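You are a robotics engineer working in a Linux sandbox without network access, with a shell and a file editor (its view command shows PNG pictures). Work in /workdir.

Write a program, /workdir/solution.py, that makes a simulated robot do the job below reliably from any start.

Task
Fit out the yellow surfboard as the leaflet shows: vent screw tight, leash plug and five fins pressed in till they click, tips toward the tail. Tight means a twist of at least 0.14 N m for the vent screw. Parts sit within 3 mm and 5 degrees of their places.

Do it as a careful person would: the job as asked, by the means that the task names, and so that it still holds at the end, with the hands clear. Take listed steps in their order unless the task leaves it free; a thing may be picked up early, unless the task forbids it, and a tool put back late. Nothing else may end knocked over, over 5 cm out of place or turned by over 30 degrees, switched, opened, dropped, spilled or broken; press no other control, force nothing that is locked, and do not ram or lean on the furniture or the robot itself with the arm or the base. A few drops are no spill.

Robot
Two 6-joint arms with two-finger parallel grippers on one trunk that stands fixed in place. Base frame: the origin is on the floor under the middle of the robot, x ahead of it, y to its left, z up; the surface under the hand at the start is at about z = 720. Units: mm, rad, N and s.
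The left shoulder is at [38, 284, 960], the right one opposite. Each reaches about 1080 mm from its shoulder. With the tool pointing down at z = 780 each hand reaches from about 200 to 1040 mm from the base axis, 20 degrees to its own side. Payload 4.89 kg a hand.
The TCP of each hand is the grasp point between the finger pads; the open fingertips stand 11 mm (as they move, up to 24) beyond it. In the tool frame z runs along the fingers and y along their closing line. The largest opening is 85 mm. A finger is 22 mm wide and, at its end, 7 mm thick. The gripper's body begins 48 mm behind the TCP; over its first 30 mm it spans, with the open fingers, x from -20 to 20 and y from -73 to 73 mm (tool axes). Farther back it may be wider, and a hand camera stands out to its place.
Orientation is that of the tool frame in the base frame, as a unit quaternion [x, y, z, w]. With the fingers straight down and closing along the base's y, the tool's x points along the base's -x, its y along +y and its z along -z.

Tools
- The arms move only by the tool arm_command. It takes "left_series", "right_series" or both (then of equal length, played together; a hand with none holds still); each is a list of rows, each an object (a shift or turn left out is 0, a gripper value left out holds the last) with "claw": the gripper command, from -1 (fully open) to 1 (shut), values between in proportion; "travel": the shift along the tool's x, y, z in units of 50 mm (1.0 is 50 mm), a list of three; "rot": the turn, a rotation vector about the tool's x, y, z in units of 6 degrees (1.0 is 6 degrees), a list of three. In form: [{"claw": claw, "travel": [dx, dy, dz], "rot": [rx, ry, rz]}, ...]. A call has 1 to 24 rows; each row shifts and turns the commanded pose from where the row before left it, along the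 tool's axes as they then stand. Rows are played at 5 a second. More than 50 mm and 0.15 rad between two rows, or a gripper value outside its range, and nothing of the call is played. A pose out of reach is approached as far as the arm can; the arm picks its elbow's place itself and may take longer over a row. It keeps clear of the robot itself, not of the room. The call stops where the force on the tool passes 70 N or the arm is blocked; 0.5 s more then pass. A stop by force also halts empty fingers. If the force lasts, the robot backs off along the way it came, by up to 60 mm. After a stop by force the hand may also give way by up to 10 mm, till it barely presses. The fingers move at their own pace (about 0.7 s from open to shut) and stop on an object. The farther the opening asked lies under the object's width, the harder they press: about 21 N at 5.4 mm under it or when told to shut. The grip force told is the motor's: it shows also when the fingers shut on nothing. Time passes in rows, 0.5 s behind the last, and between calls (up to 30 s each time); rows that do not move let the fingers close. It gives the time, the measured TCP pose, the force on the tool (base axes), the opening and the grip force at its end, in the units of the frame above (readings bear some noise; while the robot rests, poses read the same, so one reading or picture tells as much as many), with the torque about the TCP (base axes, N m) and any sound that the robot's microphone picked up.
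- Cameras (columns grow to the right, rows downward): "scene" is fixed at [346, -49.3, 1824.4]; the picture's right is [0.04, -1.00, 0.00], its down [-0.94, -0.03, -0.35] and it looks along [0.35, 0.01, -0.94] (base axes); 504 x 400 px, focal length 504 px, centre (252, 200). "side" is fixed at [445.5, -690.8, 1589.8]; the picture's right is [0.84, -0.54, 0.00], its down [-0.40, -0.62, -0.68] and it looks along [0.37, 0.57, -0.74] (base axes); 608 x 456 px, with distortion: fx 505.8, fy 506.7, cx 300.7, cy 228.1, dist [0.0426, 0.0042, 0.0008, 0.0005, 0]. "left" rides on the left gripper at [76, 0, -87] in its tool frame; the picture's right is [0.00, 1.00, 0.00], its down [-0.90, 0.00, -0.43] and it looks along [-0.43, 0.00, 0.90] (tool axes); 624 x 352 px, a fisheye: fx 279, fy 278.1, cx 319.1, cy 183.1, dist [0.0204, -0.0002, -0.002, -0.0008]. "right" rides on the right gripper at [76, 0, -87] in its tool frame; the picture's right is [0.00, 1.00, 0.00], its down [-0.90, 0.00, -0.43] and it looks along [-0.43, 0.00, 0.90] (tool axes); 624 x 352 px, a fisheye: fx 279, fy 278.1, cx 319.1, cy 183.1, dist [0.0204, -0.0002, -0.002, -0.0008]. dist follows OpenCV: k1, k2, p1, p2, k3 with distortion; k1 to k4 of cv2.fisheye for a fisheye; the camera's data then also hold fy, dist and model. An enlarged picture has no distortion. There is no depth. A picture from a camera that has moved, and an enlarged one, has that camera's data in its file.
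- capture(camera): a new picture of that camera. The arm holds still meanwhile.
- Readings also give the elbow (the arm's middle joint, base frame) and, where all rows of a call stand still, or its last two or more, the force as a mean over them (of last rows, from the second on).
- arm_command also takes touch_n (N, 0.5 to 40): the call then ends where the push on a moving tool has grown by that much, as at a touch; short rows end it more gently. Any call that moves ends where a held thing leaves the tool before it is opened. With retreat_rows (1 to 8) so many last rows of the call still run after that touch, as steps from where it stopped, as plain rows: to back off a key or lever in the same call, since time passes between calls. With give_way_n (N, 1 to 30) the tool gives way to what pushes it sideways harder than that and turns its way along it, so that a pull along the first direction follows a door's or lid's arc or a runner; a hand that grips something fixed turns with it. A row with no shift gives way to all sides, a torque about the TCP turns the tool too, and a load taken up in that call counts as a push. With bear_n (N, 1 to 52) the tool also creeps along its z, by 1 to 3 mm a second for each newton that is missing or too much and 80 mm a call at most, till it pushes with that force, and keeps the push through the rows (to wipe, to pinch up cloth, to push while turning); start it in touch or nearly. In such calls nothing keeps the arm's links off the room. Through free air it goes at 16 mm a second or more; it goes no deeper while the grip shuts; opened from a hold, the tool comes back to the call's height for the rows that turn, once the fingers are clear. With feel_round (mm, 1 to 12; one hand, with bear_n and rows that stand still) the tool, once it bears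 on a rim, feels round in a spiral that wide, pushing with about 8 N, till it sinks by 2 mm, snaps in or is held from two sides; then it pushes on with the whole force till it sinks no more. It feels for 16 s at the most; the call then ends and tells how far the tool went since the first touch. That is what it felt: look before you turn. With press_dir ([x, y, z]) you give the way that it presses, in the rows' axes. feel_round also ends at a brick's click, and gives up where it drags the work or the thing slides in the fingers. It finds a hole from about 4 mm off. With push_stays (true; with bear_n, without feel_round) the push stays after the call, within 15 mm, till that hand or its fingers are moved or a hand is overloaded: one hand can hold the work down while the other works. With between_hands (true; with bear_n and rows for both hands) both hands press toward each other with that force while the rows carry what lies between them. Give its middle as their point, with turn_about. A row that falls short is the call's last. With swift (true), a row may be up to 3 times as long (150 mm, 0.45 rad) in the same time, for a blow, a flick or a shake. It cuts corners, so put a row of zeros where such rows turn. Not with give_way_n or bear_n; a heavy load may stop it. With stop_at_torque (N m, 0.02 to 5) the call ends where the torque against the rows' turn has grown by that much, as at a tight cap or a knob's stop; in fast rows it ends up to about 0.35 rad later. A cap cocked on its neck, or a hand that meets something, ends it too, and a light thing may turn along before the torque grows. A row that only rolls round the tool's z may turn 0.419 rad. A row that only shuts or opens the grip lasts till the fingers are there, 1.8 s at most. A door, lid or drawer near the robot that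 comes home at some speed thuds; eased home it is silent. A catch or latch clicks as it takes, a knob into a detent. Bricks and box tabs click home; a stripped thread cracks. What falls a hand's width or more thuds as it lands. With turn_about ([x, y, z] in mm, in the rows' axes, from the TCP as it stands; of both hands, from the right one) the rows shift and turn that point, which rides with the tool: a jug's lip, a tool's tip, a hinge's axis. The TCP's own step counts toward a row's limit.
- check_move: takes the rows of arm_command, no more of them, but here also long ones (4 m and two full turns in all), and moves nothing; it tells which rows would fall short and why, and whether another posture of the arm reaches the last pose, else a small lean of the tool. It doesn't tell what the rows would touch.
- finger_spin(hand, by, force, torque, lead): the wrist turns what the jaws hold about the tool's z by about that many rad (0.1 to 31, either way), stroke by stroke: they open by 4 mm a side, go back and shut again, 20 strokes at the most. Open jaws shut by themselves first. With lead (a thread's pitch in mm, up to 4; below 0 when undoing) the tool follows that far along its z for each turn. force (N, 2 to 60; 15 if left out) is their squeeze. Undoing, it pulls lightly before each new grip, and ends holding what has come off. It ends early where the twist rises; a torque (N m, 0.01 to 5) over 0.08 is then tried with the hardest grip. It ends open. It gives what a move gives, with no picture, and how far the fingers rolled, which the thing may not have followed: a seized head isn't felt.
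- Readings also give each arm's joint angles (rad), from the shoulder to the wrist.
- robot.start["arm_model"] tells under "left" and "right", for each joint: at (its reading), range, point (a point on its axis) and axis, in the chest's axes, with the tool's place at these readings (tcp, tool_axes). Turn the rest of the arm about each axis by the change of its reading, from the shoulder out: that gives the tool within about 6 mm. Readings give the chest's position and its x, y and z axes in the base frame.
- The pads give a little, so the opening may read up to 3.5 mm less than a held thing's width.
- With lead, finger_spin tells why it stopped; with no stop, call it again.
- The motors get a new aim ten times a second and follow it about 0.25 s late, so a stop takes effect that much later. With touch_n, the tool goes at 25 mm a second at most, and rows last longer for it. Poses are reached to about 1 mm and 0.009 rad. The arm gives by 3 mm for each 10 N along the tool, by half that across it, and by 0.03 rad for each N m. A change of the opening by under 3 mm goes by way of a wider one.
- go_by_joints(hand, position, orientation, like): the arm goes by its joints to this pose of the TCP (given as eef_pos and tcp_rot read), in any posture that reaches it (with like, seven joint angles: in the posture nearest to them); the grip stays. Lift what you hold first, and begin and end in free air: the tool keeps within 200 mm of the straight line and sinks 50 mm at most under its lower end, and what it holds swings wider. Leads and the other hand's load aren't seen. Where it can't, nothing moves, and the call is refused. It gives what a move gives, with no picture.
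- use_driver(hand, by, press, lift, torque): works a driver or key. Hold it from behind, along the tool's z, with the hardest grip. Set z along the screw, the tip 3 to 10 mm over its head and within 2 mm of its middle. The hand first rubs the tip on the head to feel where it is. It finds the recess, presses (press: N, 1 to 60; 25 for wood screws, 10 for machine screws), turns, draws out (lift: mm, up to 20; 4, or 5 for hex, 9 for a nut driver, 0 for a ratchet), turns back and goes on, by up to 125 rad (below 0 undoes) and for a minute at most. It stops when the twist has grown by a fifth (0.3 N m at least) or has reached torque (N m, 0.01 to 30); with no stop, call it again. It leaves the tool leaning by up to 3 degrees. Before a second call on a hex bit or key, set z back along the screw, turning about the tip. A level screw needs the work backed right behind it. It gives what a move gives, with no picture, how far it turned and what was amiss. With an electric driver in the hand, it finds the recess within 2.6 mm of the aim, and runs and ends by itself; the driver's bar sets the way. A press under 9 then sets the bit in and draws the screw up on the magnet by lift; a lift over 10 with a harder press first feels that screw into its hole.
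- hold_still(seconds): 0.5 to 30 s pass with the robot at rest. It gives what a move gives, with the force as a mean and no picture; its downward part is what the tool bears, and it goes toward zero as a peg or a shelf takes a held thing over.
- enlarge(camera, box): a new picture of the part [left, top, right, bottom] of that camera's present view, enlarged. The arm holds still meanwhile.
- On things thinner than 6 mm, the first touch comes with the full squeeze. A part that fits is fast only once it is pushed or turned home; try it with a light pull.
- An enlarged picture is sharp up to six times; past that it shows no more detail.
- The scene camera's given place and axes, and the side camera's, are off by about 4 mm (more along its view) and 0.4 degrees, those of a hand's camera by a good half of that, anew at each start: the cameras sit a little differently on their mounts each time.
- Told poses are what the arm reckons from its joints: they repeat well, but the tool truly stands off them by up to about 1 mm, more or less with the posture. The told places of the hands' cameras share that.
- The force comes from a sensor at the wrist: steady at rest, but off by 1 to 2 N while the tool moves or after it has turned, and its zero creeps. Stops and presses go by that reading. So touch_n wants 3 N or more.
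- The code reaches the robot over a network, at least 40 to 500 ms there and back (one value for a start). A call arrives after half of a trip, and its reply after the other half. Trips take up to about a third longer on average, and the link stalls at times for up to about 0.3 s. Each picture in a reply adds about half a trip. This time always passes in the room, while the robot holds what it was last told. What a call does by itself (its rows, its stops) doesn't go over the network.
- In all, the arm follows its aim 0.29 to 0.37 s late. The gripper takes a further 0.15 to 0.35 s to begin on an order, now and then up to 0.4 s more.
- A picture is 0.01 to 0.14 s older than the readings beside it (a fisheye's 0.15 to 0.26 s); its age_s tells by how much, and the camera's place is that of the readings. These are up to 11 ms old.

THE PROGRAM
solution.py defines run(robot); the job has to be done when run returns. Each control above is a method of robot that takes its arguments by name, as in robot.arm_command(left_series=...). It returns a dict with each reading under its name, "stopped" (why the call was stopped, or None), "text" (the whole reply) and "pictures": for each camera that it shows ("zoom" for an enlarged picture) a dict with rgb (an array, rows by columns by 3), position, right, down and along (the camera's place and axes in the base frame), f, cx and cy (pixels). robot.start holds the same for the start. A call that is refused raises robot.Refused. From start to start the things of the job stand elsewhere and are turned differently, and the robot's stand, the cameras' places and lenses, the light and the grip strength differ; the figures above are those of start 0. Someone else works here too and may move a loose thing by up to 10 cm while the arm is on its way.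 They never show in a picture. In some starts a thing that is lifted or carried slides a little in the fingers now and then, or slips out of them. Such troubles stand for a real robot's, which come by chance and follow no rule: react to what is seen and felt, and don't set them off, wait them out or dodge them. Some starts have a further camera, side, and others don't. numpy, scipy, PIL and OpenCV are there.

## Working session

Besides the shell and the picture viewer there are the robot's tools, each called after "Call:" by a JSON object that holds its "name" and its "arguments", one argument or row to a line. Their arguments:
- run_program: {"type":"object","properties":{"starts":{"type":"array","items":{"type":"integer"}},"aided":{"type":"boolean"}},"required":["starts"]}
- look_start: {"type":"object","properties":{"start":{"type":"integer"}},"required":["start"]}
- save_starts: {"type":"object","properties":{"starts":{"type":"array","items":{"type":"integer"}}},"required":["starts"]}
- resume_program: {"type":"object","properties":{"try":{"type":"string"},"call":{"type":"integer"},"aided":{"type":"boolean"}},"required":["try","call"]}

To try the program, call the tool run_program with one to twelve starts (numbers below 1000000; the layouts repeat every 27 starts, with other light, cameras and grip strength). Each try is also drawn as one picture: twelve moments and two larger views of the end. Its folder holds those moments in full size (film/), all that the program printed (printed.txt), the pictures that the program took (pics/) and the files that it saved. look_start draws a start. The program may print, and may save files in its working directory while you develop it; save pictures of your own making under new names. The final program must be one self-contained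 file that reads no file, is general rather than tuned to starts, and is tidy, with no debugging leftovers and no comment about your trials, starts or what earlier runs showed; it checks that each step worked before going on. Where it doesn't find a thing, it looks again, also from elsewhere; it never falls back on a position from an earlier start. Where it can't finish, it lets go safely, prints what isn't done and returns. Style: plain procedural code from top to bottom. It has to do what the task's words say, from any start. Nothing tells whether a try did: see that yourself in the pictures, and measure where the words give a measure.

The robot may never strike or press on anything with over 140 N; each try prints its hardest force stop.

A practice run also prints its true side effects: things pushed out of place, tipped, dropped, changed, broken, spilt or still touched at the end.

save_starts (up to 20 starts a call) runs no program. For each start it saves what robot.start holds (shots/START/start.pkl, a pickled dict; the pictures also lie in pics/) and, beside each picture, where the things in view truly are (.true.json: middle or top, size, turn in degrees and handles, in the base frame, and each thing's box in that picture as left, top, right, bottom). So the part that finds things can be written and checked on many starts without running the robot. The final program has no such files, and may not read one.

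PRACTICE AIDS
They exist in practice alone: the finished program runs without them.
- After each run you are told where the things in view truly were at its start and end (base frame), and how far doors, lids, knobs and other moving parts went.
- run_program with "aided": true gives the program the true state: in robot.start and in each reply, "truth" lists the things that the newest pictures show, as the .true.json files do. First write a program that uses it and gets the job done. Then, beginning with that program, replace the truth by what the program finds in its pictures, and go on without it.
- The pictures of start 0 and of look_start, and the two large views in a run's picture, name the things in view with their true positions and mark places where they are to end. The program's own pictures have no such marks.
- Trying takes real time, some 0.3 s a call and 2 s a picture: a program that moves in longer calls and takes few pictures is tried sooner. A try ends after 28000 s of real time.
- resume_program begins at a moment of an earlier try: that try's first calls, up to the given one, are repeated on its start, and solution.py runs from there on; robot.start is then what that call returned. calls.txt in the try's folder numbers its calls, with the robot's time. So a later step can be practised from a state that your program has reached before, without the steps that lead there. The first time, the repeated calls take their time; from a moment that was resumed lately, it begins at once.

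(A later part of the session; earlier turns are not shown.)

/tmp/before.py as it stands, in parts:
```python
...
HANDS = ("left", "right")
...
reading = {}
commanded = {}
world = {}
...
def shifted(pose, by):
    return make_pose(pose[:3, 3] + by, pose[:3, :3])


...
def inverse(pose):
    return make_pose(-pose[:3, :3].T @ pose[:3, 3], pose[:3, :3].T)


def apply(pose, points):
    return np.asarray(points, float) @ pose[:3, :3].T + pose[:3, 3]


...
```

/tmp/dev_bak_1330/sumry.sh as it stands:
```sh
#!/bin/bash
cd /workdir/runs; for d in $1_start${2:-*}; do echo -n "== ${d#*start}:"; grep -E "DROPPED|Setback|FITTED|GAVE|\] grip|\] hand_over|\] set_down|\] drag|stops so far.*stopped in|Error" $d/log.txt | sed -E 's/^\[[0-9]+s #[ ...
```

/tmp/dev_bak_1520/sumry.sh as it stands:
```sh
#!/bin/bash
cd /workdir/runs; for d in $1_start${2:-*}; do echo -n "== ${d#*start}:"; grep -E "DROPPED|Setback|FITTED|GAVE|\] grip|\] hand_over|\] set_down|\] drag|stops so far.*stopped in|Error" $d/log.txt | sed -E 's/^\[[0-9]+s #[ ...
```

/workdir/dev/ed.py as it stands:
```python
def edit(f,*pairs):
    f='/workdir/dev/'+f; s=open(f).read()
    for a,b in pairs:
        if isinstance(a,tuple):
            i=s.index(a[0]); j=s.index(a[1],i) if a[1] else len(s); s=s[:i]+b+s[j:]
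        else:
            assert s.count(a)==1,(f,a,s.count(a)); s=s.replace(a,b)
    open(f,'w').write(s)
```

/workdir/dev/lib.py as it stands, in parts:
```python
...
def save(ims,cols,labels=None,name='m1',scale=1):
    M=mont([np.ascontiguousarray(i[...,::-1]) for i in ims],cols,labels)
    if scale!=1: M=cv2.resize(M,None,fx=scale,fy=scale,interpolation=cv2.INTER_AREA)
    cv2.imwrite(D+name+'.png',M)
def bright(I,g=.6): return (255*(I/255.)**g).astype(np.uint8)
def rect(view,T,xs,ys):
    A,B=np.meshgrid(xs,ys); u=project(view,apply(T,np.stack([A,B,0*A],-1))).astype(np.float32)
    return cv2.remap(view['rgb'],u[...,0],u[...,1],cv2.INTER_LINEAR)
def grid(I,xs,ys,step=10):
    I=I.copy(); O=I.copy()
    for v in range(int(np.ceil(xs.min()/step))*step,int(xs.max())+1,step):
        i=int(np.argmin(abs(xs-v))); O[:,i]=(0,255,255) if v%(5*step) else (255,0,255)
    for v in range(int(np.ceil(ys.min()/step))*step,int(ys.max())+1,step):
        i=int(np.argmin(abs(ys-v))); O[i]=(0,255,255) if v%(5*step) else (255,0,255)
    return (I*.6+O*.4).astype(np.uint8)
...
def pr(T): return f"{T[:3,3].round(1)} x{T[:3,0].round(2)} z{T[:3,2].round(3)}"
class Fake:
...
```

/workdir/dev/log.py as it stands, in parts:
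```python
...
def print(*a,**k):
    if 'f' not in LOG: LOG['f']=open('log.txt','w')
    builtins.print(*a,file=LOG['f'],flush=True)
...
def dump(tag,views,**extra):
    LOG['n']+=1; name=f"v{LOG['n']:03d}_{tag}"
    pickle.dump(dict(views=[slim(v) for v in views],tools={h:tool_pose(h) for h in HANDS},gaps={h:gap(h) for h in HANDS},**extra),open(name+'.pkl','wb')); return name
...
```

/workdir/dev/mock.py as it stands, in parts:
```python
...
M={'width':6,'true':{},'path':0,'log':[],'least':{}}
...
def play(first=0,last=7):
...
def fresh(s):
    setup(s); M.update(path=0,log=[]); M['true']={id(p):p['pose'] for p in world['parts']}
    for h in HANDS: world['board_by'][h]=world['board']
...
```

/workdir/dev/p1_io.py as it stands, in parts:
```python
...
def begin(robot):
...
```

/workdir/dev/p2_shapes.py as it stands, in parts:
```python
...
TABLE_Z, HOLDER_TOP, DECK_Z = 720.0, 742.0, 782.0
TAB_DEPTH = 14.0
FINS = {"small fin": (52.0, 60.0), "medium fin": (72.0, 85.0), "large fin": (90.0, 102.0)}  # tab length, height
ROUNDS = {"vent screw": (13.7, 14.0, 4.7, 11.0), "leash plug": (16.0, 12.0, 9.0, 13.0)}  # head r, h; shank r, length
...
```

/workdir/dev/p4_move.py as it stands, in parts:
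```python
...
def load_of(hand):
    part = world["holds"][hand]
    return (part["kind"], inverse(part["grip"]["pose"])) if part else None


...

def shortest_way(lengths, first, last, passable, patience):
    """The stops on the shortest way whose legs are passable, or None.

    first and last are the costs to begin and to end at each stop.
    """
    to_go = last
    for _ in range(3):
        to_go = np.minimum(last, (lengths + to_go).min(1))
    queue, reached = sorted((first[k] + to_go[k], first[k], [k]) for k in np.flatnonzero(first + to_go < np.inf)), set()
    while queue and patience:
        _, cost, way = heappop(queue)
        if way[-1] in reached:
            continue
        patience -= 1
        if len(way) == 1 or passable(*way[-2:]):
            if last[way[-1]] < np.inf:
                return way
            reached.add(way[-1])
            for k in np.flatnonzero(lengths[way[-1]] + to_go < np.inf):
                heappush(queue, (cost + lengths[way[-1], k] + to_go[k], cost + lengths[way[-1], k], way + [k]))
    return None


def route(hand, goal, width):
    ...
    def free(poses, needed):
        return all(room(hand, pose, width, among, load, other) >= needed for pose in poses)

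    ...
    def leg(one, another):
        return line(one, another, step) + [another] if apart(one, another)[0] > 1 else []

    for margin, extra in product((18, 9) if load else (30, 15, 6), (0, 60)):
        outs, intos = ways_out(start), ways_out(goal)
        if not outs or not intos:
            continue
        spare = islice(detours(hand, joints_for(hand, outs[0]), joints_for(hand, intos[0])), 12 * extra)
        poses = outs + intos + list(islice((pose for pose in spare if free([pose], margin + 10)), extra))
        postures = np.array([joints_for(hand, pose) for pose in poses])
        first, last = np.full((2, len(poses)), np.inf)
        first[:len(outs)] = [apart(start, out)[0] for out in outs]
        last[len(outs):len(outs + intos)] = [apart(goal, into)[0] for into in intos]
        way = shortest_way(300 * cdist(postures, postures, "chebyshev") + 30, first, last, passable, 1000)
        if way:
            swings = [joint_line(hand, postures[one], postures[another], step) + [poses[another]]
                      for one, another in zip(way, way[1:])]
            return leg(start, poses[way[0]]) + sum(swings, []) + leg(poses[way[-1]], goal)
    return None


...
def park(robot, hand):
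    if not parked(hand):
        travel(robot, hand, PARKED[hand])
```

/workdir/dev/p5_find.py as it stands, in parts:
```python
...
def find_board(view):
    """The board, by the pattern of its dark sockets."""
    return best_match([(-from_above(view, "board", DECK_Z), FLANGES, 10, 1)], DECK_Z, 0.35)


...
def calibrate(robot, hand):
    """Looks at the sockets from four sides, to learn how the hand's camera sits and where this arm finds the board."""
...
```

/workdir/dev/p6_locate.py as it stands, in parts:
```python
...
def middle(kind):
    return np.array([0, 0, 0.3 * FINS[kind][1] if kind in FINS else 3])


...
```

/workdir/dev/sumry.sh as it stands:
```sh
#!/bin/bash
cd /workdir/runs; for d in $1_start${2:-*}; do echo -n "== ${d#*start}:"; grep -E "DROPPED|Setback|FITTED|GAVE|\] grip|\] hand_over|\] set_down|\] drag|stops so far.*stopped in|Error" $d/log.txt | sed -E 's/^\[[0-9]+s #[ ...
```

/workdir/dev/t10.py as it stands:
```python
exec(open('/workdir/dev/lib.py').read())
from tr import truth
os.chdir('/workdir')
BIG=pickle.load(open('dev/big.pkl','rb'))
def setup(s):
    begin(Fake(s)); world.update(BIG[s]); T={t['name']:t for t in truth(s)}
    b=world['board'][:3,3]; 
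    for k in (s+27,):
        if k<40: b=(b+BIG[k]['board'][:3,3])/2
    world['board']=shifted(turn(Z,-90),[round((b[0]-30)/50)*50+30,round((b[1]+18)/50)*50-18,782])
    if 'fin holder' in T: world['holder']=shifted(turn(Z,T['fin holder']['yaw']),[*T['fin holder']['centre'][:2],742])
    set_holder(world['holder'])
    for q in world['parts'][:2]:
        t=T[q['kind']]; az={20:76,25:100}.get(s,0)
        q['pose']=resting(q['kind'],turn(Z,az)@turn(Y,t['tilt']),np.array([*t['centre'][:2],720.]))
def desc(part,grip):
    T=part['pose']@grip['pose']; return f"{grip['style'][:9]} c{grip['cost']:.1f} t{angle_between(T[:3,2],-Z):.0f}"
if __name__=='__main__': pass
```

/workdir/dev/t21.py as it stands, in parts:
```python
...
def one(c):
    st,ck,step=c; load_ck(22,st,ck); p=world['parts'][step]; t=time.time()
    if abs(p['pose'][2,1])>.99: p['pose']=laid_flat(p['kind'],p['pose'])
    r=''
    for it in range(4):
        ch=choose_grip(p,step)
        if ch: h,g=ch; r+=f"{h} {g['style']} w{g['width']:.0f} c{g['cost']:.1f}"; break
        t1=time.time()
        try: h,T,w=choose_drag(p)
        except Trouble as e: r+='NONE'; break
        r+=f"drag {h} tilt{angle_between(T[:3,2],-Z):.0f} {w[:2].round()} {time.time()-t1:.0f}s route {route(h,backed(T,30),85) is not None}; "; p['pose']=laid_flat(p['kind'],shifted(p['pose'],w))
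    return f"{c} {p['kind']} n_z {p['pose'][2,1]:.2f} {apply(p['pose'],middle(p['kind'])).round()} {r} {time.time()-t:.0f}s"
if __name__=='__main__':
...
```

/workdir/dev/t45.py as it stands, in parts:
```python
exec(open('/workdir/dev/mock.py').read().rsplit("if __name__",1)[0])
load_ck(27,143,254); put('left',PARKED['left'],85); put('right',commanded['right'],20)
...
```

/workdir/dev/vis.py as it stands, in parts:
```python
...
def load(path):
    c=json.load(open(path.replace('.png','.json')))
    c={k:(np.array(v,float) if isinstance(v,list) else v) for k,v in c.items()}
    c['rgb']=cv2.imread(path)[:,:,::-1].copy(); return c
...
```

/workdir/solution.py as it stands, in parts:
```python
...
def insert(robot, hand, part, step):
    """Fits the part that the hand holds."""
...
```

```bash
cd /workdir/dev; ls ../shots | tr '\n' ' ' | cut -c1-300; echo; cat > t50.py <<'EOF'
from lib import *
ims=[]
for n in (0,6,7,12,22,26):
    r=Fake(n); reading.clear(); begin(r); v=world['lens']['scene']; B=find_board(v)
    xs=np.arange(-400,700,2.5); ys=np.arange(-450,550,2.5)
    T=shifted(B,(TABLE_Z-DECK_Z)*Z); I=bright(rect(v,T,xs,ys)); I=grid(I,xs,ys,100); ims.append(I); print(n,pr(B))
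save(ims,3)
EOF
python3 t50.py; cat mock.py | sed -n 1,11p | cut -c1-220; sed -n '27,75p' mock.py | cut -c1-220
```

```text
0 1 10 11 12 13 14 15 16 17 18 19 2 20 21 22 23 24 25 26 27 28 29 3 30 31 32 33 34 35 36 37 38 39 4 5 6 7 8 9 

0 [775. -20. 782.] x[ 0. -1.  0.] z[0. 0. 1.]
6 [735.  95. 782.] x[ 0.02 -1.    0.  ] z[0. 0. 1.]
7 [830.  35. 782.] x[ 0. -1.  0.] z[0. 0. 1.]
12 [785. -70. 782.] x[ 0. -1.  0.] z[0. 0. 1.]
22 [790. 125. 782.] x[ 0. -1.  0.] z[0. 0. 1.]
26 [725.  75. 782.] x[ 0. -1.  0.] z[0. 0. 1.]
exec(open('/workdir/dev/t10.py').read().split("if __name__")[0])
M={'width':6,'true':{},'path':0,'log':[],'least':{}}
def put(h,T,g=None):
    q=joints_for(h,T)
    if q is None: M['log'].append(f'!unreach {h} {traceback.extract_stack()[-4].name}'); q=arm_joints(h)
    reading[h+'_eef_pos']=T[:3,3].copy(); reading[h+'_tcp_rot']=Rotation.from_matrix(T[:3,:3]).as_quat(); reading[h+'_joint angles']=np.insert(q,2,0)
    if g is not None: reading[h+'_finger_gap']=g
    commanded[h]=T
import traceback
def load_ck(run,start,call):
    d=pickle.load(open(f'/workdir/runs/{run:03d}_start{start}/ck{call:03d}.ck','rb')); world.update(d['world']); reading['clicks']=0; [(p.setdefault('misses',0),p.setdefault('grip',None)) for p in world['parts']]
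_grasp=grasp
def grasp(robot,hand,part,grip):
    M['width']=grip['width']; M['log'].append(f"{hand[0].upper()}:{grip['style'].replace('faces','')[:8]} c{grip['cost']:.1f}"); _grasp(robot,hand,part,grip)
def sight(robot,hand,part,socket=None):
    if part['kind']=='leash plug' and socket is not None and not part.get('bar'):
        part['bar']=1; part['grip']=dict(part['grip'],pose=turn(Z,rng.uniform(-90,90))@part['grip']['pose'])
def measure(views,part,place): return 1,M['true'][id(part)] if part['pose'] is None else part['pose']
def candidates(view,part): return [apply(M['true'][id(part)],middle(part['kind']))]
def aimed(view,*a,**k): return view
def best_fit(views,guesses,*a,**k): return 1,guesses[0]
def both_views(*a): return []
def feel_way(robot,hand,goal,touch,step=5):
    move(robot,hand,line(commanded[hand],shifted(goal,8*Z) if step==2.5 else goal,step)); return False
def enter(robot,hand,part,socket,clicks): move(robot,hand,[shifted(socket,3*Z*(part['kind'] in ROUNDS))@part['grip']['pose']])
def press(*a): return True
def tighten(*a): return True
def fit_board(views,board,mount,*a): return board,mount,1
_route=route
def route(hand,goal,width):
    t=time.time(); r=_route(hand,goal,width); dt=time.time()-t
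    if r is None or dt>3: M['log'].append(f"(route {hand[0]} {'NONE' if r is None else len(r)} {dt:.0f}s {traceback.extract_stack()[-3].name})")
    return r
rng=np.random.default_rng(0)
def play(first=0,last=7):
    for step,part in enumerate(world['parts']):
        if step<first or step>=last: continue
        troubles=0
        for _ in range(14):
            try: advance(None,part,step)
            except Trouble as e: troubles+=1; M['log'].append(f'<{e}>')
            if part['fitted'] or troubles>2: break
        M['log'].append('|')
        if not part['fitted']: return False
    return True
def fresh(s):
    setup(s); M.update(path=0,log=[]); M['true']={id(p):p['pose'] for p in world['parts']}
    for h in HANDS: world['board_by'][h]=world['board']
if __name__=='__main__':
    for s in map(int,sys.argv[1:]):
        t=time.time(); fresh(s)
        for h in HANDS: park(None,h)
        for h in HANDS: calibrate(None,h)
        ok=play()
        for h in HANDS: park(None,h)
        print(s,'OK' if ok else 'FAIL',f"{M['path']:.0f}s cpu{time.time()-t:.0f}",' '.join(M['log']),flush=True)
```

View /workdir/dev/m1.png

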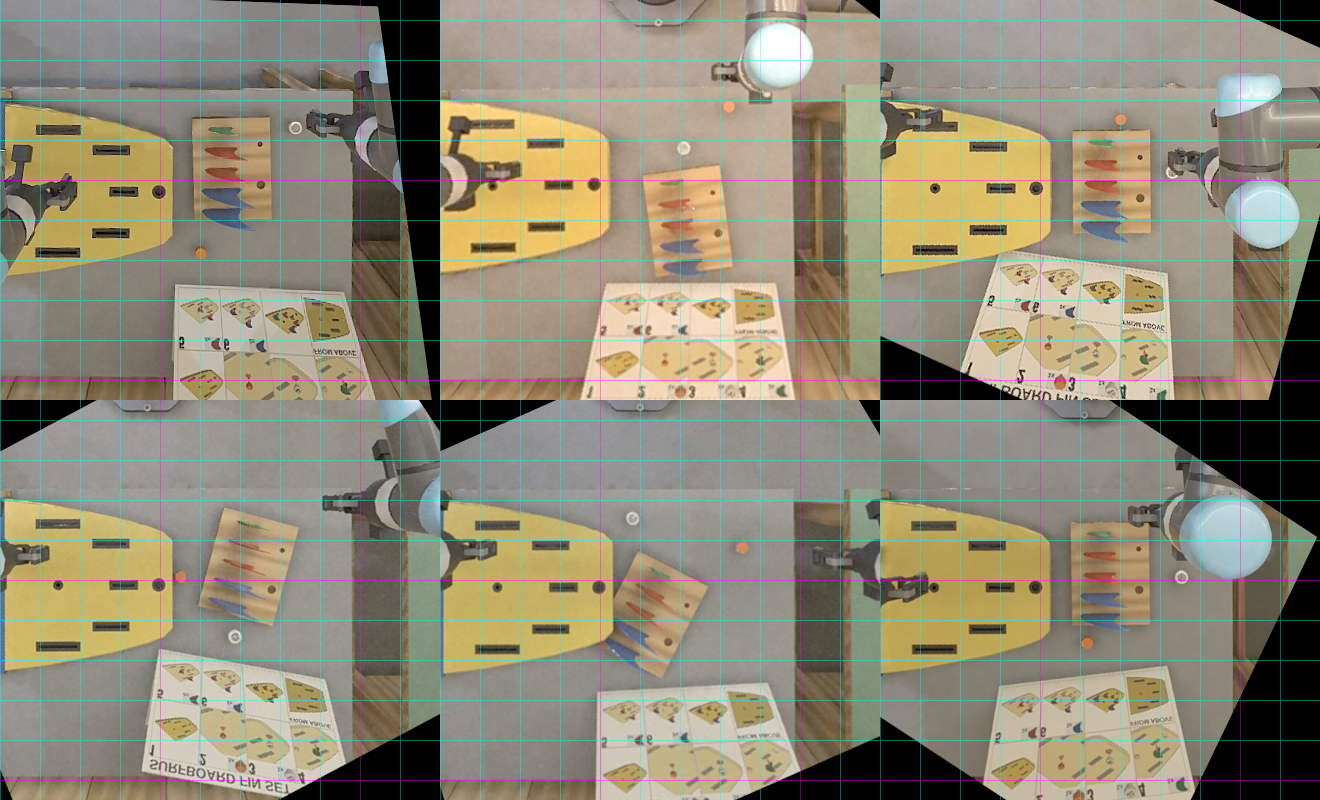

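```bash
cd /workdir/dev; cat > t51.py <<'EOF'
exec(open('/workdir/dev/mock.py').read().rsplit("if __name__",1)[0])
R=[]
_r2=route
def route(hand,goal,width):
    r=_r2(hand,goal,width)
    if r and load_of(hand):
        k,L=load_of(hand); P=np.array([apply(inverse(world['board'])@T@L,middle(k)) for T in [commanded[hand]]+r])
        e=np.minimum(P[:,1]+230,480-P[:,0]); R.append(dict(step=[p is world['holds'][hand] for p in world['parts']].index(True),hand=hand,P=P))
    return r
out={}
for s in map(int,sys.argv[2:]):
    t=time.time(); fresh(s); R=[]
    for h in HANDS: park(None,h)
    for h in HANDS: calibrate(None,h)
    ok=play(); out[s]=R
    def f(r):
        P=r['P']; e=np.minimum(P[:,1]+230,480-P[:,0]); return f"{r['step']}{r['hand'][0]} n{len(P)} e{e.min():.0f} h{P[:,2].max():.0f}"
    print(s,'OK' if ok else 'FAIL',f'{time.time()-t:.0f}s',' | '.join(f(r) for r in R if len(r['P'])>3),[l for l in M['log'] if l[0] in '(<!'],flush=True)
pickle.dump(out,open(f'/tmp/carry_{sys.argv[1]}.pkl','wb'))
EOF
(timeout 570 python3 t51.py a1 26 0 1 2 3 4 5 6 7 8 9 10 11 > /tmp/c1.txt 2>&1 &); timeout 570 python3 t51.py a2 12 13 14 15 16 17 18 19 20 21 22 23 24 25 > /tmp/c2.txt 2>&1; sleep 5; cat /tmp/c1.txt /tmp/c2.txt | cut -c1-260
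```

```text
26 OK 30s 0r n16 e175 h104 | 0l n9 e175 h39 | 1r n22 e130 h136 | 1r n14 e230 h36 | 2l n17 e109 h87 | 3l n16 e159 h78 | 4l n15 e132 h110 | 5l n28 e259 h265 | 6l n25 e85 h146 []
0 OK 26s 0r n18 e190 h45 | 0l n5 e190 h39 | 1r n20 e87 h99 | 1r n5 e230 h36 | 2l n17 e91 h87 | 3l n16 e141 h78 | 4l n15 e132 h110 | 5l n29 e241 h265 | 6r n29 e52 h265 []
1 OK 26s 0r n21 e190 h45 | 0l n5 e190 h39 | 1r n13 e67 h49 | 1r n6 e230 h36 | 2l n18 e76 h87 | 3l n18 e125 h80 | 4l n16 e119 h110 | 5l n29 e225 h265 | 6l n26 e85 h141 []
2 OK 29s 0r n15 e175 h47 | 0l n9 e175 h39 | 1l n12 e67 h49 | 1l n7 e230 h36 | 2l n18 e68 h87 | 3l n18 e117 h80 | 4l n16 e114 h110 | 5l n30 e217 h265 | 6r n32 e85 h216 ['(route l 43 4s travel)']
3 OK 27s 0r n25 e129 h177 | 0l n9 e175 h39 | 1r n15 e49 h136 | 1r n11 e230 h36 | 2l n16 e137 h87 | 3l n15 e187 h78 | 4l n15 e132 h110 | 5l n28 e244 h216 | 6l n27 e85 h133 []
4 OK 28s 0r n21 e119 h134 | 0l n9 e175 h39 | 1r n17 e83 h136 | 1r n9 e230 h36 | 2l n15 e202 h87 | 3l n13 e251 h78 | 4r n17 e132 h111 | 5l n20 e351 h100 | 6r n26 e85 h135 []
5 OK 24s 0l n17 e127 h47 | 1r n19 e136 h136 | 1r n13 e230 h36 | 2l n15 e196 h87 | 3l n14 e246 h78 | 4l n18 e132 h110 | 5l n18 e346 h83 | 6l n28 e85 h256 []
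6 OK 41s 0l n27 e51 h47 | 1r n15 e151 h136 | 1r n13 e230 h36 | 2l n18 e230 h87 | 3l n19 e283 h95 | 4r n26 e132 h211 | 5r n19 e200 h153 | 5l n28 e121 h226 | 6r n33 e56 h265 []
7 OK 28s 0l n22 e74 h47 | 1r n19 e153 h99 | 1r n12 e230 h36 | 2l n17 e128 h87 | 3l n16 e178 h78 | 4l n15 e132 h110 | 5l n25 e219 h165 | 6r n29 e51 h265 ['(route l 37 4s travel)']
8 OK 29s 0r n21 e190 h45 | 0l n5 e190 h39 | 1r n22 e115 h136 | 1r n8 e230 h36 | 2l n17 e83 h87 | 3l n19 e140 h131 | 4l n13 e132 h78 | 5l n23 e233 h165 | 6l n23 e85 h138 []
9 OK 38s 0r n30 e17 h188 | 0l n20 e77 h188 | 1r n20 e190 h49 | 1l n8 e190 h41 | 2l n18 e94 h87 | 3l n20 e153 h130 | 4l n15 e132 h78 | 5l n30 e206 h216 | 6r n29 e85 h216 ['!arms 2 grasp']
10 OK 33s 0r n35 e120 h308 | 0l n20 e142 h188 | 1l n29 e230 h71 | 1l n6 e230 h36 | 2l n18 e168 h87 | 3l n16 e216 h78 | 4l n17 e132 h110 | 5l n20 e263 h65 | 6r n29 e85 h185 ['!arms 2 grasp', '(route l 49 4s travel)']
11 OK 25s 0r n17 e175 h77 | 0l n9 e175 h39 | 1r n24 e103 h136 | 1r n10 e230 h36 | 2l n18 e93 h87 | 3l n20 e151 h131 | 4l n15 e132 h78 | 5l n28 e242 h265 | 6l n24 e85 h139 []
12 OK 46s 0l n19 e218 h47 | 1r n13 e230 h71 | 1r n7 e230 h36 | 2l n20 e81 h87 | 3l n21 e134 h94 | 4l n16 e132 h110 | 5l n29 e226 h265 | 6r n29 e50 h265 ['(route l NONE 21s travel)', '<no clear way for the left hand>']
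13 OK 28s 0l n17 e63 h47 | 1r n14 e175 h79 | 1l n7 e175 h41 | 1l n13 e230 h36 | 2l n18 e143 h87 | 3l n17 e192 h78 | 4r n16 e132 h78 | 5l n24 e291 h136 | 6r n30 e52 h265 ['(route l 33 4s travel)']
14 OK 25s 0r n24 e165 h177 | 0l n9 e175 h39 | 1r n12 e230 h71 | 2l n15 e51 h64 | 3l n23 e104 h131 | 4l n14 e132 h78 | 5l n24 e204 h165 | 6l n23 e85 h137 []
15 OK 26s 0r n36 e162 h388 | 0l n20 e148 h188 | 1r n21 e154 h136 | 1r n6 e230 h36 | 2l n16 e159 h87 | 3l n14 e209 h78 | 4l n15 e132 h110 | 5l n19 e309 h86 | 6l n28 e85 h136 ['!arms 2 grasp']
16 OK 25s 0l n21 e230 h104 | 1r n13 e118 h136 | 1r n7 e230 h36 | 2l n17 e204 h87 | 3l n16 e253 h78 | 4l n20 e132 h112 | 5l n20 e274 h65 | 6r n29 e85 h185 []
17 OK 24s 0r n24 e156 h177 | 0l n9 e175 h39 | 1r n21 e155 h136 | 1r n9 e230 h36 | 2l n14 e77 h64 | 3l n20 e127 h131 | 4l n14 e122 h110 | 5l n24 e227 h165 | 6l n24 e85 h141 []
18 OK 52s 0l n21 e59 h47 | 1r n13 e40 h49 | 1r n13 e230 h36 | 2l n13 e169 h103 | 3l n15 e216 h110 | 4r n18 e132 h111 | 5r n17 e200 h153 | 5l n28 e128 h211 | 6r n32 e53 h265 ['(route l 28 3s travel)', '(route l 38 5s travel)']
19 OK 24s 0l n22 e51 h47 | 1l n23 e225 h49 | 1l n12 e230 h36 | 2l n17 e120 h87 | 3l n16 e170 h78 | 4l n15 e132 h110 | 5l n28 e270 h265 | 6r n29 e52 h265 []
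20 OK 34s 0l n17 e55 h47 | 1r n15 e200 h118 | 1l n28 e200 h118 | 2l n17 e120 h87 | 3l n16 e170 h80 | 4r n15 e132 h78 | 5l n29 e270 h265 | 6r n29 e50 h265 ['(route l 37 4s travel)']
21 OK 46s 0r n16 e154 h69 | 0l n9 e175 h39 | 1r n12 e83 h49 | 2l n15 e166 h103 | 3l n14 e267 h60 | 4r n18 e132 h110 | 5r n18 e200 h153 | 5l n21 e200 h166 | 6r n27 e85 h135 ['(route l 48 4s travel)']
22 OK 20s 0l n26 e94 h77 | 1l n12 e72 h49 | 1l n7 e230 h36 | 2l n16 e204 h87 | 3l n14 e256 h78 | 4l n15 e132 h110 | 5l n18 e353 h136 | 6l n27 e85 h216 []
23 OK 26s 0r n19 e175 h69 | 0l n9 e175 h39 | 1r n22 e48 h136 | 1r n6 e230 h36 | 2l n14 e63 h73 | 3l n20 e113 h160 | 4l n13 e132 h80 | 5l n23 e212 h165 | 6l n22 e85 h138 []
24 OK 21s 0l n28 e122 h104 | 1l n26 e230 h106 | 1l n15 e230 h36 | 2l n14 e54 h64 | 3l n22 e108 h131 | 4l n13 e132 h78 | 5l n29 e165 h216 | 6l n25 e85 h185 []
25 OK 24s 0l n21 e39 h47 | 1l n27 e175 h106 | 1r n6 e175 h41 | 1r n6 e230 h36 | 2l n17 e121 h87 | 3l n16 e170 h78 | 4l n16 e132 h110 | 5l n24 e268 h135 | 6r n31 e54 h265 []
```

```bash
cd /workdir/dev; python3 - <<'EOF'
import pickle,numpy as np
np.set_printoptions(suppress=True,linewidth=200)
D={**pickle.load(open('/tmp/carry_a1.pkl','rb')),**pickle.load(open('/tmp/carry_a2.pkl','rb'))}
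for s,st in ((26,6),(26,5),(0,6)):
    for r in D[s]:
        if r['step']==st and len(r['P'])>3: print(s,st,r['hand'],' '.join(f"({x:.0f},{y:.0f},{z:.0f})" for x,y,z in r['P']))
EOF
cd ../runs; grep -hE -B1 "left the tool|Setback: the .* left the fingers" 02[5-8]_start*/log.txt | grep -E "^\[" | grep -v "left the tool" | sed -E 's/^\[[0-9]+s #[0-9]+\] +//' | cut -d' ' -f1-2 | sort | uniq -c
```

```text
26 6 left (153,79,16) (143,65,41) (133,50,66) (124,36,91) (114,21,116) (114,21,116) (84,22,122) (55,20,127) (25,16,132) (-4,11,136) (-32,3,140) (-59,-7,143) (-86,-19,145) (-112,-32,146) (-136,-47,146) (-160,-64,145) (-181,-83,144) (-202,-102,142) (-221,-123,139) (-238,-145,135) (-238,-145,135) (-238,-145,111) (-238,-145,88) (-238,-145,65) (-238,-145,65)
26 5 left (152,29,16) (146,30,38) (140,30,61) (134,30,83) (134,30,83) (108,43,96) (81,55,109) (54,65,122) (27,74,135) (-0,82,148) (-28,89,161) (-55,94,174) (-83,98,187) (-110,101,200) (-137,102,213) (-165,102,226) (-191,101,239) (-218,99,252) (-244,95,265) (-244,95,265) (-243,102,236) (-242,110,207) (-241,117,179) (-241,124,150) (-240,131,122) (-239,138,93) (-238,145,65) (-238,145,65)
0 6 right (157,61,16) (157,61,33) (157,61,51) (157,61,51) (130,54,64) (104,46,77) (79,37,90) (53,27,103) (28,16,117) (4,3,130) (-20,-10,143) (-43,-25,157) (-66,-41,170) (-88,-58,184) (-109,-76,197) (-129,-94,211) (-148,-114,224) (-167,-135,238) (-184,-156,251) (-201,-178,265) (-201,-178,265) (-206,-174,236) (-211,-169,207) (-217,-164,179) (-222,-159,150) (-227,-155,122) (-233,-150,93) (-238,-145,65) (-238,-145,65)
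      2 -- step
     10 insert left
      1 insert right
      2 set_down right
```

```bash
cd /workdir/runs; grep -E "left the tool" 02[0-35-8]_start*/log.txt | sed -E 's/_start/ /; s/\/log.txt:\[[0-9]+s/ /; s/; the commanded.*//; s/: the held thing left the tool//; s/F\[[^]]*\]//; s/clicks [0-9]+//; s/ +/ /g' | cut -c1-130; cd ../dev; ./mk log
```

```text
023 104 #68] move left 9 STOP gap 0.0 30.0N ['stopped in row 3 (left hand)
023 105 #73] move left STOP gap 0.0 17.3N ['stopped in row 8 (left hand)
023 82 #109] move left STOP gap 0.0 12.4N ['stopped in row 7 (left hand)
023 95 #104] move left 9 STOP gap 0.0 3.2N ['stopped in row 5 (left hand)
023 95 #132] move left 9 STOP gap 0.0 17.1N ['stopped in row 6 (left hand)
023 98 #98] move left 9 STOP gap 0.0 34.1N ['stopped in row 6 (left hand)
025 108 #44] move right STOP gap 0.0 30.7N ['stopped in row 8 (right hand)
025 111 #86] move left STOP gap 0.0 31.2N ['stopped in row 19 (left hand)
026 120 #46] move left STOP gap 0.0 22.0N ['stopped in row 15 (left hand)
026 122 #184] move left STOP gap 0.0 25.8N ['heard: thud', 'stopped in row 22 (left hand)
026 126 #50] move left STOP gap 0.0 29.4N ['stopped in row 20 (left hand)
027 135 #61] move left STOP gap 0.0 28.5N ['stopped in row 1 (left hand)
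027 135/log.txt:Setback: the left hand was stopped: stopped in row 1 (left hand)
027 135 #94] move left STOP gap 0.0 26.5N ['stopped in row 14 (left hand)
027 135 #126] move left STOP gap 0.0 26.5N ['stopped in row 10 (left hand)
027 135 #168] move right STOP gap 0.0 28.3N ['stopped in row 9 (right hand)
027 140 #48] move left STOP gap 0.0 18.3N ['stopped in row 1 (left hand)
027 140/log.txt:Setback: the left hand was stopped: stopped in row 1 (left hand)
027 143 #47] move right STOP gap 0.0 29.6N ['stopped in row 12 (right hand)
028 154 #129] move left STOP gap 0.0 26.4N ['stopped in row 8 (left hand)
028 155 #195] move left STOP gap 0.0 20.1N ['heard: thud', 'stopped in row 24 (left hand)
2208 solution.py
```

Call:
{"name": "run_program", "arguments": {
  "starts": [188]
}}

```text
start 188: the program ran to its end; ended at 668 s after 237 calls; force stops 0; side effects: none; picture: runs/032_start188/film.png
truly, at the start (base frame, mm): large fin middle [809.0, -76.0, 786.0], turned -91.0 degrees; large fin middle [759.0, -75.0, 786.0], turned -91.0 degrees; medium fin middle [709.0, -74.0, 777.0], turned -91.0 degrees; medium fin middle [659.0, -73.0, 777.0], turned -91.0 degrees; small fin middle [609.0, -72.0, 765.0], turned -91.0 degrees; leash plug middle [717.0, -268.0, 732.0], turned -177.0 degrees; vent screw middle [877.0, -39.0, 732.0], turned 168.0 degrees; fin holder middle [709.0, -95.0, 731.0], turned -91.0 degrees
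truly, at the end (base frame, mm): large fin middle [585.0, 315.0, 826.0], turned -90.0 degrees; large fin middle [875.0, 315.0, 826.0], turned -90.0 degrees; medium fin middle [632.0, 191.0, 818.0], turned -90.0 degrees; medium fin middle [828.0, 191.0, 818.0], turned -90.0 degrees; small fin middle [730.0, 162.0, 805.0], turned -90.0 degrees; leash plug middle [730.0, 82.0, 781.0], turned -90.0 degrees; vent screw middle [730.0, 320.0, 783.0], turned -97.0 degrees; wind scoop middle [651.0, -849.0, 775.0], turned 90.0 degrees
RESULT [1, 1, 1, 1, 1, 1, 1] real 950
```

```bash
cd /workdir/dev; ./mk; ./sumry.sh 032; awk '/-- step 6/{f=1} f' ../runs/032_start188/log.txt | cut -c1-170 | head -14; grep -h -A1 "Setback: the .* left the fingers" ../runs/02[35-8]_start*/log.txt | head -0; cd ../runs; python3 - <<'EOF'
import glob,re
for f in sorted(glob.glob('02[35-8]_start*/log.txt')):
    L=open(f).read().split('\n'); hold=None
    for i,l in enumerate(L):
        m=re.match(r'\[(\d+)s',l)
        if ' holds ' in l: hold=int(m.group(1))
        if l.startswith('Setback') and 'left the fingers' in l:
            t=[int(re.match(r'\[(\d+)s',x).group(1)) for x in L[max(0,i-3):i] if x.startswith('[')][-1]
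            nxt=[x for x in L[i:i+30] if ' fit v' in x and 'measure' in x]
            best=max(nxt[:8],key=lambda x:float(re.search(r'share ([\d.]+)',x).group(1)),default='')
            print(f[:12],l[13:-18],'after',t-hold,'s ->',re.sub(r'.*share','',best).split('vs')[0])
EOF
```

```text
2113 solution.py
== 188: R SD L =0 R =1 L =2 L =3 L =4 L =5 L =6
[604s #211] -- step 6 large fin real 856s
[604s #211] grip large fin left faces w6 cost 0.6 tilt 0 at [2.8, 0.0, 32.3] 0.1s
[618s #215]   confirm v037_confirm share 0.83 [-0.1, 1.4, -0.7] 
[623s #217]    move left 5   F[-0.0, 0.0, 0.0] gap 20.0 0.0N clicks 5 
[626s #219]    move left 9   F[0.0, 0.0, -1.0] gap 6.5 40.0N clicks 5 
[626s #219]   holds left  F[0.0, 0.0, -1.0] gap 6.5 40.0N clicks 5
[626s #219] -- step 6 large fin real 880s
[626s #219] insert left large fin
[640s #222]   watch from [-236.0, -86.0, 118.0] 0.6s
[640s #224]   reg [('l', [-0.0, -0.5], 0.98), ('r', [1.4, -0.5], 0.98)]
[640s #224]   fit v038_sight share 0.69 [587.5, 321.3, 819.7] yaw-90 tilt0.7 vs guess [0.7, 0.0, 1.8] [-0.1, 0.5, -0.3] 0.1s 
[640s #224]   fit v039_sight share 0.69 [587.5, 321.3, 819.7] yaw-90 tilt0.7 vs guess [0.7, 0.0, 1.8] [-0.1, 0.5, -0.3] 0.6s 
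[645s #227]   reg [('l', [-0.1, -0.5], 0.98), ('r', [1.3, -0.6], 0.94)]
[645s #227]   fit v040_sight share 0.76 [586.3, 320.9, 807.5] yaw-90 tilt0.3 vs guess [-0.1, -0.1, 0.0] [-0.0, 0.2, 0.0] 0.1s 
025_start108 vent screw after 3 s ->  0.94 [920.8, -179.6, 734.8] yaw180 tilt178.5 
025_start111 vent screw after 6 s ->  0.89 [762.5, 239.5, 793.8] yaw0 tilt2.3 
026_start120 vent screw after 5 s ->  0.95 [757.2, 107.5, 796.2] yaw179 tilt179.9 
026_start122 large fin after 5 s ->  0.89 [840.7, 226.0, 786.1] yaw-94 tilt90.6 
026_start126 vent screw after 5 s ->  0.97 [590.9, 33.0, 733.8] yaw-0 tilt0.8 
027_start135 vent screw after 0 s ->  0.92 [774.5, 190.2, 795.3] yaw90 tilt91.1 
027_start135 vent screw after 4 s ->  0.96 [740.3, 144.5, 793.9] yaw3 tilt0.1 
027_start135 vent screw after 3 s ->  0.97 [636.5, -351.1, 733.4] yaw15 tilt0.8 
027_start135 leash plug after 3 s ->  0.84 [699.5, -358.5, 730.8] yaw180 tilt177.4 
027_start140 vent screw after 0 s ->  0.91 [693.9, 297.6, 793.7] yaw-0 tilt3.8 
027_start143 vent screw after 3 s ->  0.95 [725.8, 78.6, 793.4] yaw20 tilt2.1 
028_start154 medium fin after 3 s ->  0.95 [705.7, -146.0, 746.7] yaw-85 tilt91.8 
028_start155 large fin after 6 s ->  0.79 [976.5, 358.9, 787.3] yaw37 tilt91.3 
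```

```bash
cd /workdir/dev; cp ../solution.py /tmp/solution_run031.py; md5sum /tmp/solution_run031.py; cat > /tmp/e5.py <<'EOF'
import sys; sys.path.insert(0,'/workdir/dev')
from ed import edit
edit('p2_shapes.py',
('''TAB_DEPTH = 14.0
''','''TABLE_END, TABLE_FRONT = 480.0, -230.0  # x and y of the table's free edges in the frame of the board strapped to it
TAB_DEPTH = 14.0
'''))
edit('p4_move.py',
('''def shortest_way(''','''def load_spots(poses, load):
    """Where the middle of the load is, in the board's frame, at these poses of the tool."""
    return np.array([apply(inverse(world["board"]) @ pose @ load[1], middle(load[0])) for pose in poses])


def lanes(start, goal, load):
    """Poses, turned like the goal, that hold the load low over the middle of the table."""
    begin_at, end_at = load_spots([start, goal], load)
    spots = np.array(list(product((begin_at[0], 70, end_at[0]), (-50, 0, 50), (35, 70, 105, 140))))
    return [shifted(goal, way) for way in (spots - end_at) @ world["board"][:3, :3].T]


def exposure(poses, load):
    """The cost of carrying the load from each pose to each other: high where a slip could send it to the floor."""
    spots = load_spots(poses, load)
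    shares = np.linspace(0.1, 0.9, 5)[:, None, None, None]
    x, y, z = np.moveaxis(spots[:, None] + shares * (spots - spots[:, None]), -1, 0)
    inside = np.minimum(TABLE_END - x, y - TABLE_FRONT)
    return 20 * cdist(spots, spots) * np.exp(-inside / (45 + 0.3 * np.maximum(z, 0))).mean(0)


def shortest_way('''),
('''        poses = outs + intos + list(islice((pose for pose in spare if free([pose], margin + 10)), extra))
''','''        poses = outs + intos + list(islice((pose for pose in spare if free([pose], margin + 10)), extra))
        poses += [pose for pose in lanes(start, goal, load) if free([pose], margin + 5)] if load else []
'''),
('''        way = shortest_way(300 * cdist(postures, postures, "chebyshev") + 30, first, last, passable, 1000)
''','''        lengths = 300 * cdist(postures, postures, "chebyshev") + 30
        if load:
            risks = exposure(poses + [start, goal], load)[:, :-2]
            lengths, first, last = lengths + risks[:-2], first + risks[-2], last + risks[-1]
        way = shortest_way(lengths, first, last, passable, 1000)
'''))
EOF
python3 /tmp/e5.py; ./mk; (timeout 570 python3 t51.py b1 26 0 1 2 3 4 5 6 7 8 9 10 11 > /tmp/c1.txt 2>&1 &); timeout 570 python3 t51.py b2 12 13 14 15 16 17 18 19 20 21 22 23 24 25 > /tmp/c2.txt 2>&1; sleep 5; cat /tmp/c1.txt /tmp/c2.txt | sed -E 's/^([0-9]+ [A-Z]+ [0-9]+s).*\| (5[^|]*\| 6)/\1 \2/' | cut -c1-200
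cat > t52.py <<'EOF'
import pickle,numpy as np,sys
for tag in sys.argv[1:]:
    D={**pickle.load(open(f'/tmp/carry_{tag}1.pkl','rb')),**pickle.load(open(f'/tmp/carry_{tag}2.pkl','rb'))}
    o=[]
    for st in range(7):
        P=np.vstack([r['P'] for s in D for r in D[s] if r['step']==st and len(r['P'])>3]); e=np.minimum(P[:,1]+230,480-P[:,0])
        o.append(f"{st}: rows {len(P)/len(D):.0f} risk {np.exp(-e/(45+.3*np.maximum(P[:,2],0))).mean():.3f} h {P[:,2].mean():.0f}")
    print(tag,len(D),' | '.join(o))
EOF
python3 t52.py a b
```

```text
43712beab810975df38c37f3657f6683  /tmp/solution_run031.py
2140 solution.py
26 OK 39s 5l n26 e259 h105 | 6l n28 e85 h105 []
0 OK 30s 5l n24 e241 h76 | 6r n26 e85 h140 []
1 OK 25s 5l n25 e225 h105 | 6l n28 e85 h105 []
2 OK 30s 5l n25 e217 h105 | 6r n27 e85 h140 ['(route l 43 4s travel)']
3 OK 25s 5l n25 e280 h105 | 6l n28 e85 h116 []
4 OK 24s 5l n20 e351 h100 | 6r n26 e85 h116 []
5 OK 22s 5l n18 e346 h83 | 6l n28 e85 h116 []
6 OK 37s 5l n19 e180 h118 | 6r n30 e85 h140 []
7 OK 28s 5l n26 e278 h165 | 6r n27 e85 h140 ['(route l 37 4s travel)']
8 OK 29s 5l n25 e230 h105 | 6l n25 e85 h105 []
9 OK 38s 5l n28 e230 h165 | 6r n26 e85 h140 ['!arms 2 grasp']
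10 OK 35s 5l n20 e263 h65 | 6r n29 e85 h140 ['!arms 2 grasp', '(route l 49 4s travel)']
11 OK 26s 5l n23 e242 h83 | 6l n25 e85 h105 []
12 OK 52s 5l n25 e226 h76 | 6r n27 e85 h140 ['(route l NONE 22s travel)', '<no clear way for the left hand>']
13 OK 32s 5l n23 e280 h105 | 6r n27 e85 h140 ['(route l 33 4s travel)']
14 OK 25s 5l n25 e204 h105 | 6l n28 e85 h105 []
15 OK 28s 5l n19 e309 h86 | 6l n27 e85 h116 ['!arms 2 grasp']
16 OK 24s 5l n20 e274 h65 | 6r n29 e85 h140 []
17 OK 26s 5l n24 e227 h165 | 6l n27 e85 h105 []
18 OK 42s 5l n16 e200 h118 | 6r n32 e85 h216 ['(route l 38 3s travel)']
19 OK 26s 5l n23 e270 h140 | 6r n27 e85 h140 []
20 OK 37s 5l n24 e270 h140 | 6r n27 e85 h140 ['(route l 37 4s travel)']
21 OK 45s 5l n17 e200 h140 | 6r n27 e85 h116 ['(route l 48 3s travel)']
22 OK 24s 5l n18 e353 h136 | 6l n29 e85 h105 []
23 OK 26s 5l n23 e212 h165 | 6l n27 e85 h105 []
24 OK 20s 5l n24 e208 h105 | 6l n26 e85 h105 []
25 OK 26s 5l n24 e268 h135 | 6r n28 e85 h140 []
a 27 0: rows 28 risk 0.081 h 65 | 1: rows 28 risk 0.053 h 49 | 2: rows 16 risk 0.082 h 59 | 3: rows 17 risk 0.047 h 71 | 4: rows 16 risk 0.083 h 76 | 5: rows 27 risk 0.035 h 118 | 6: rows 28 risk 0.173 h 126
b 27 0: rows 28 risk 0.053 h 50 | 1: rows 28 risk 0.036 h 43 | 2: rows 17 risk 0.076 h 55 | 3: rows 17 risk 0.038 h 65 | 4: rows 17 risk 0.059 h 63 | 5: rows 24 risk 0.018 h 82 | 6: rows 27 risk 0.087 h 96
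```

```bash
cd /workdir/dev; ./mk; python3 lint.py | grep -v "undefined top"; md5sum ../solution.py; mkdir -p /tmp/dev_bak_1930; cp p*.py /tmp/dev_bak_1930
```

```text
2140 solution.py
unused top ['run']
twice []
lines 2141 over 120: 0 over 130: 0 max 120
db9e8df0b857d25875f136091a023fb2  ../solution.py
```

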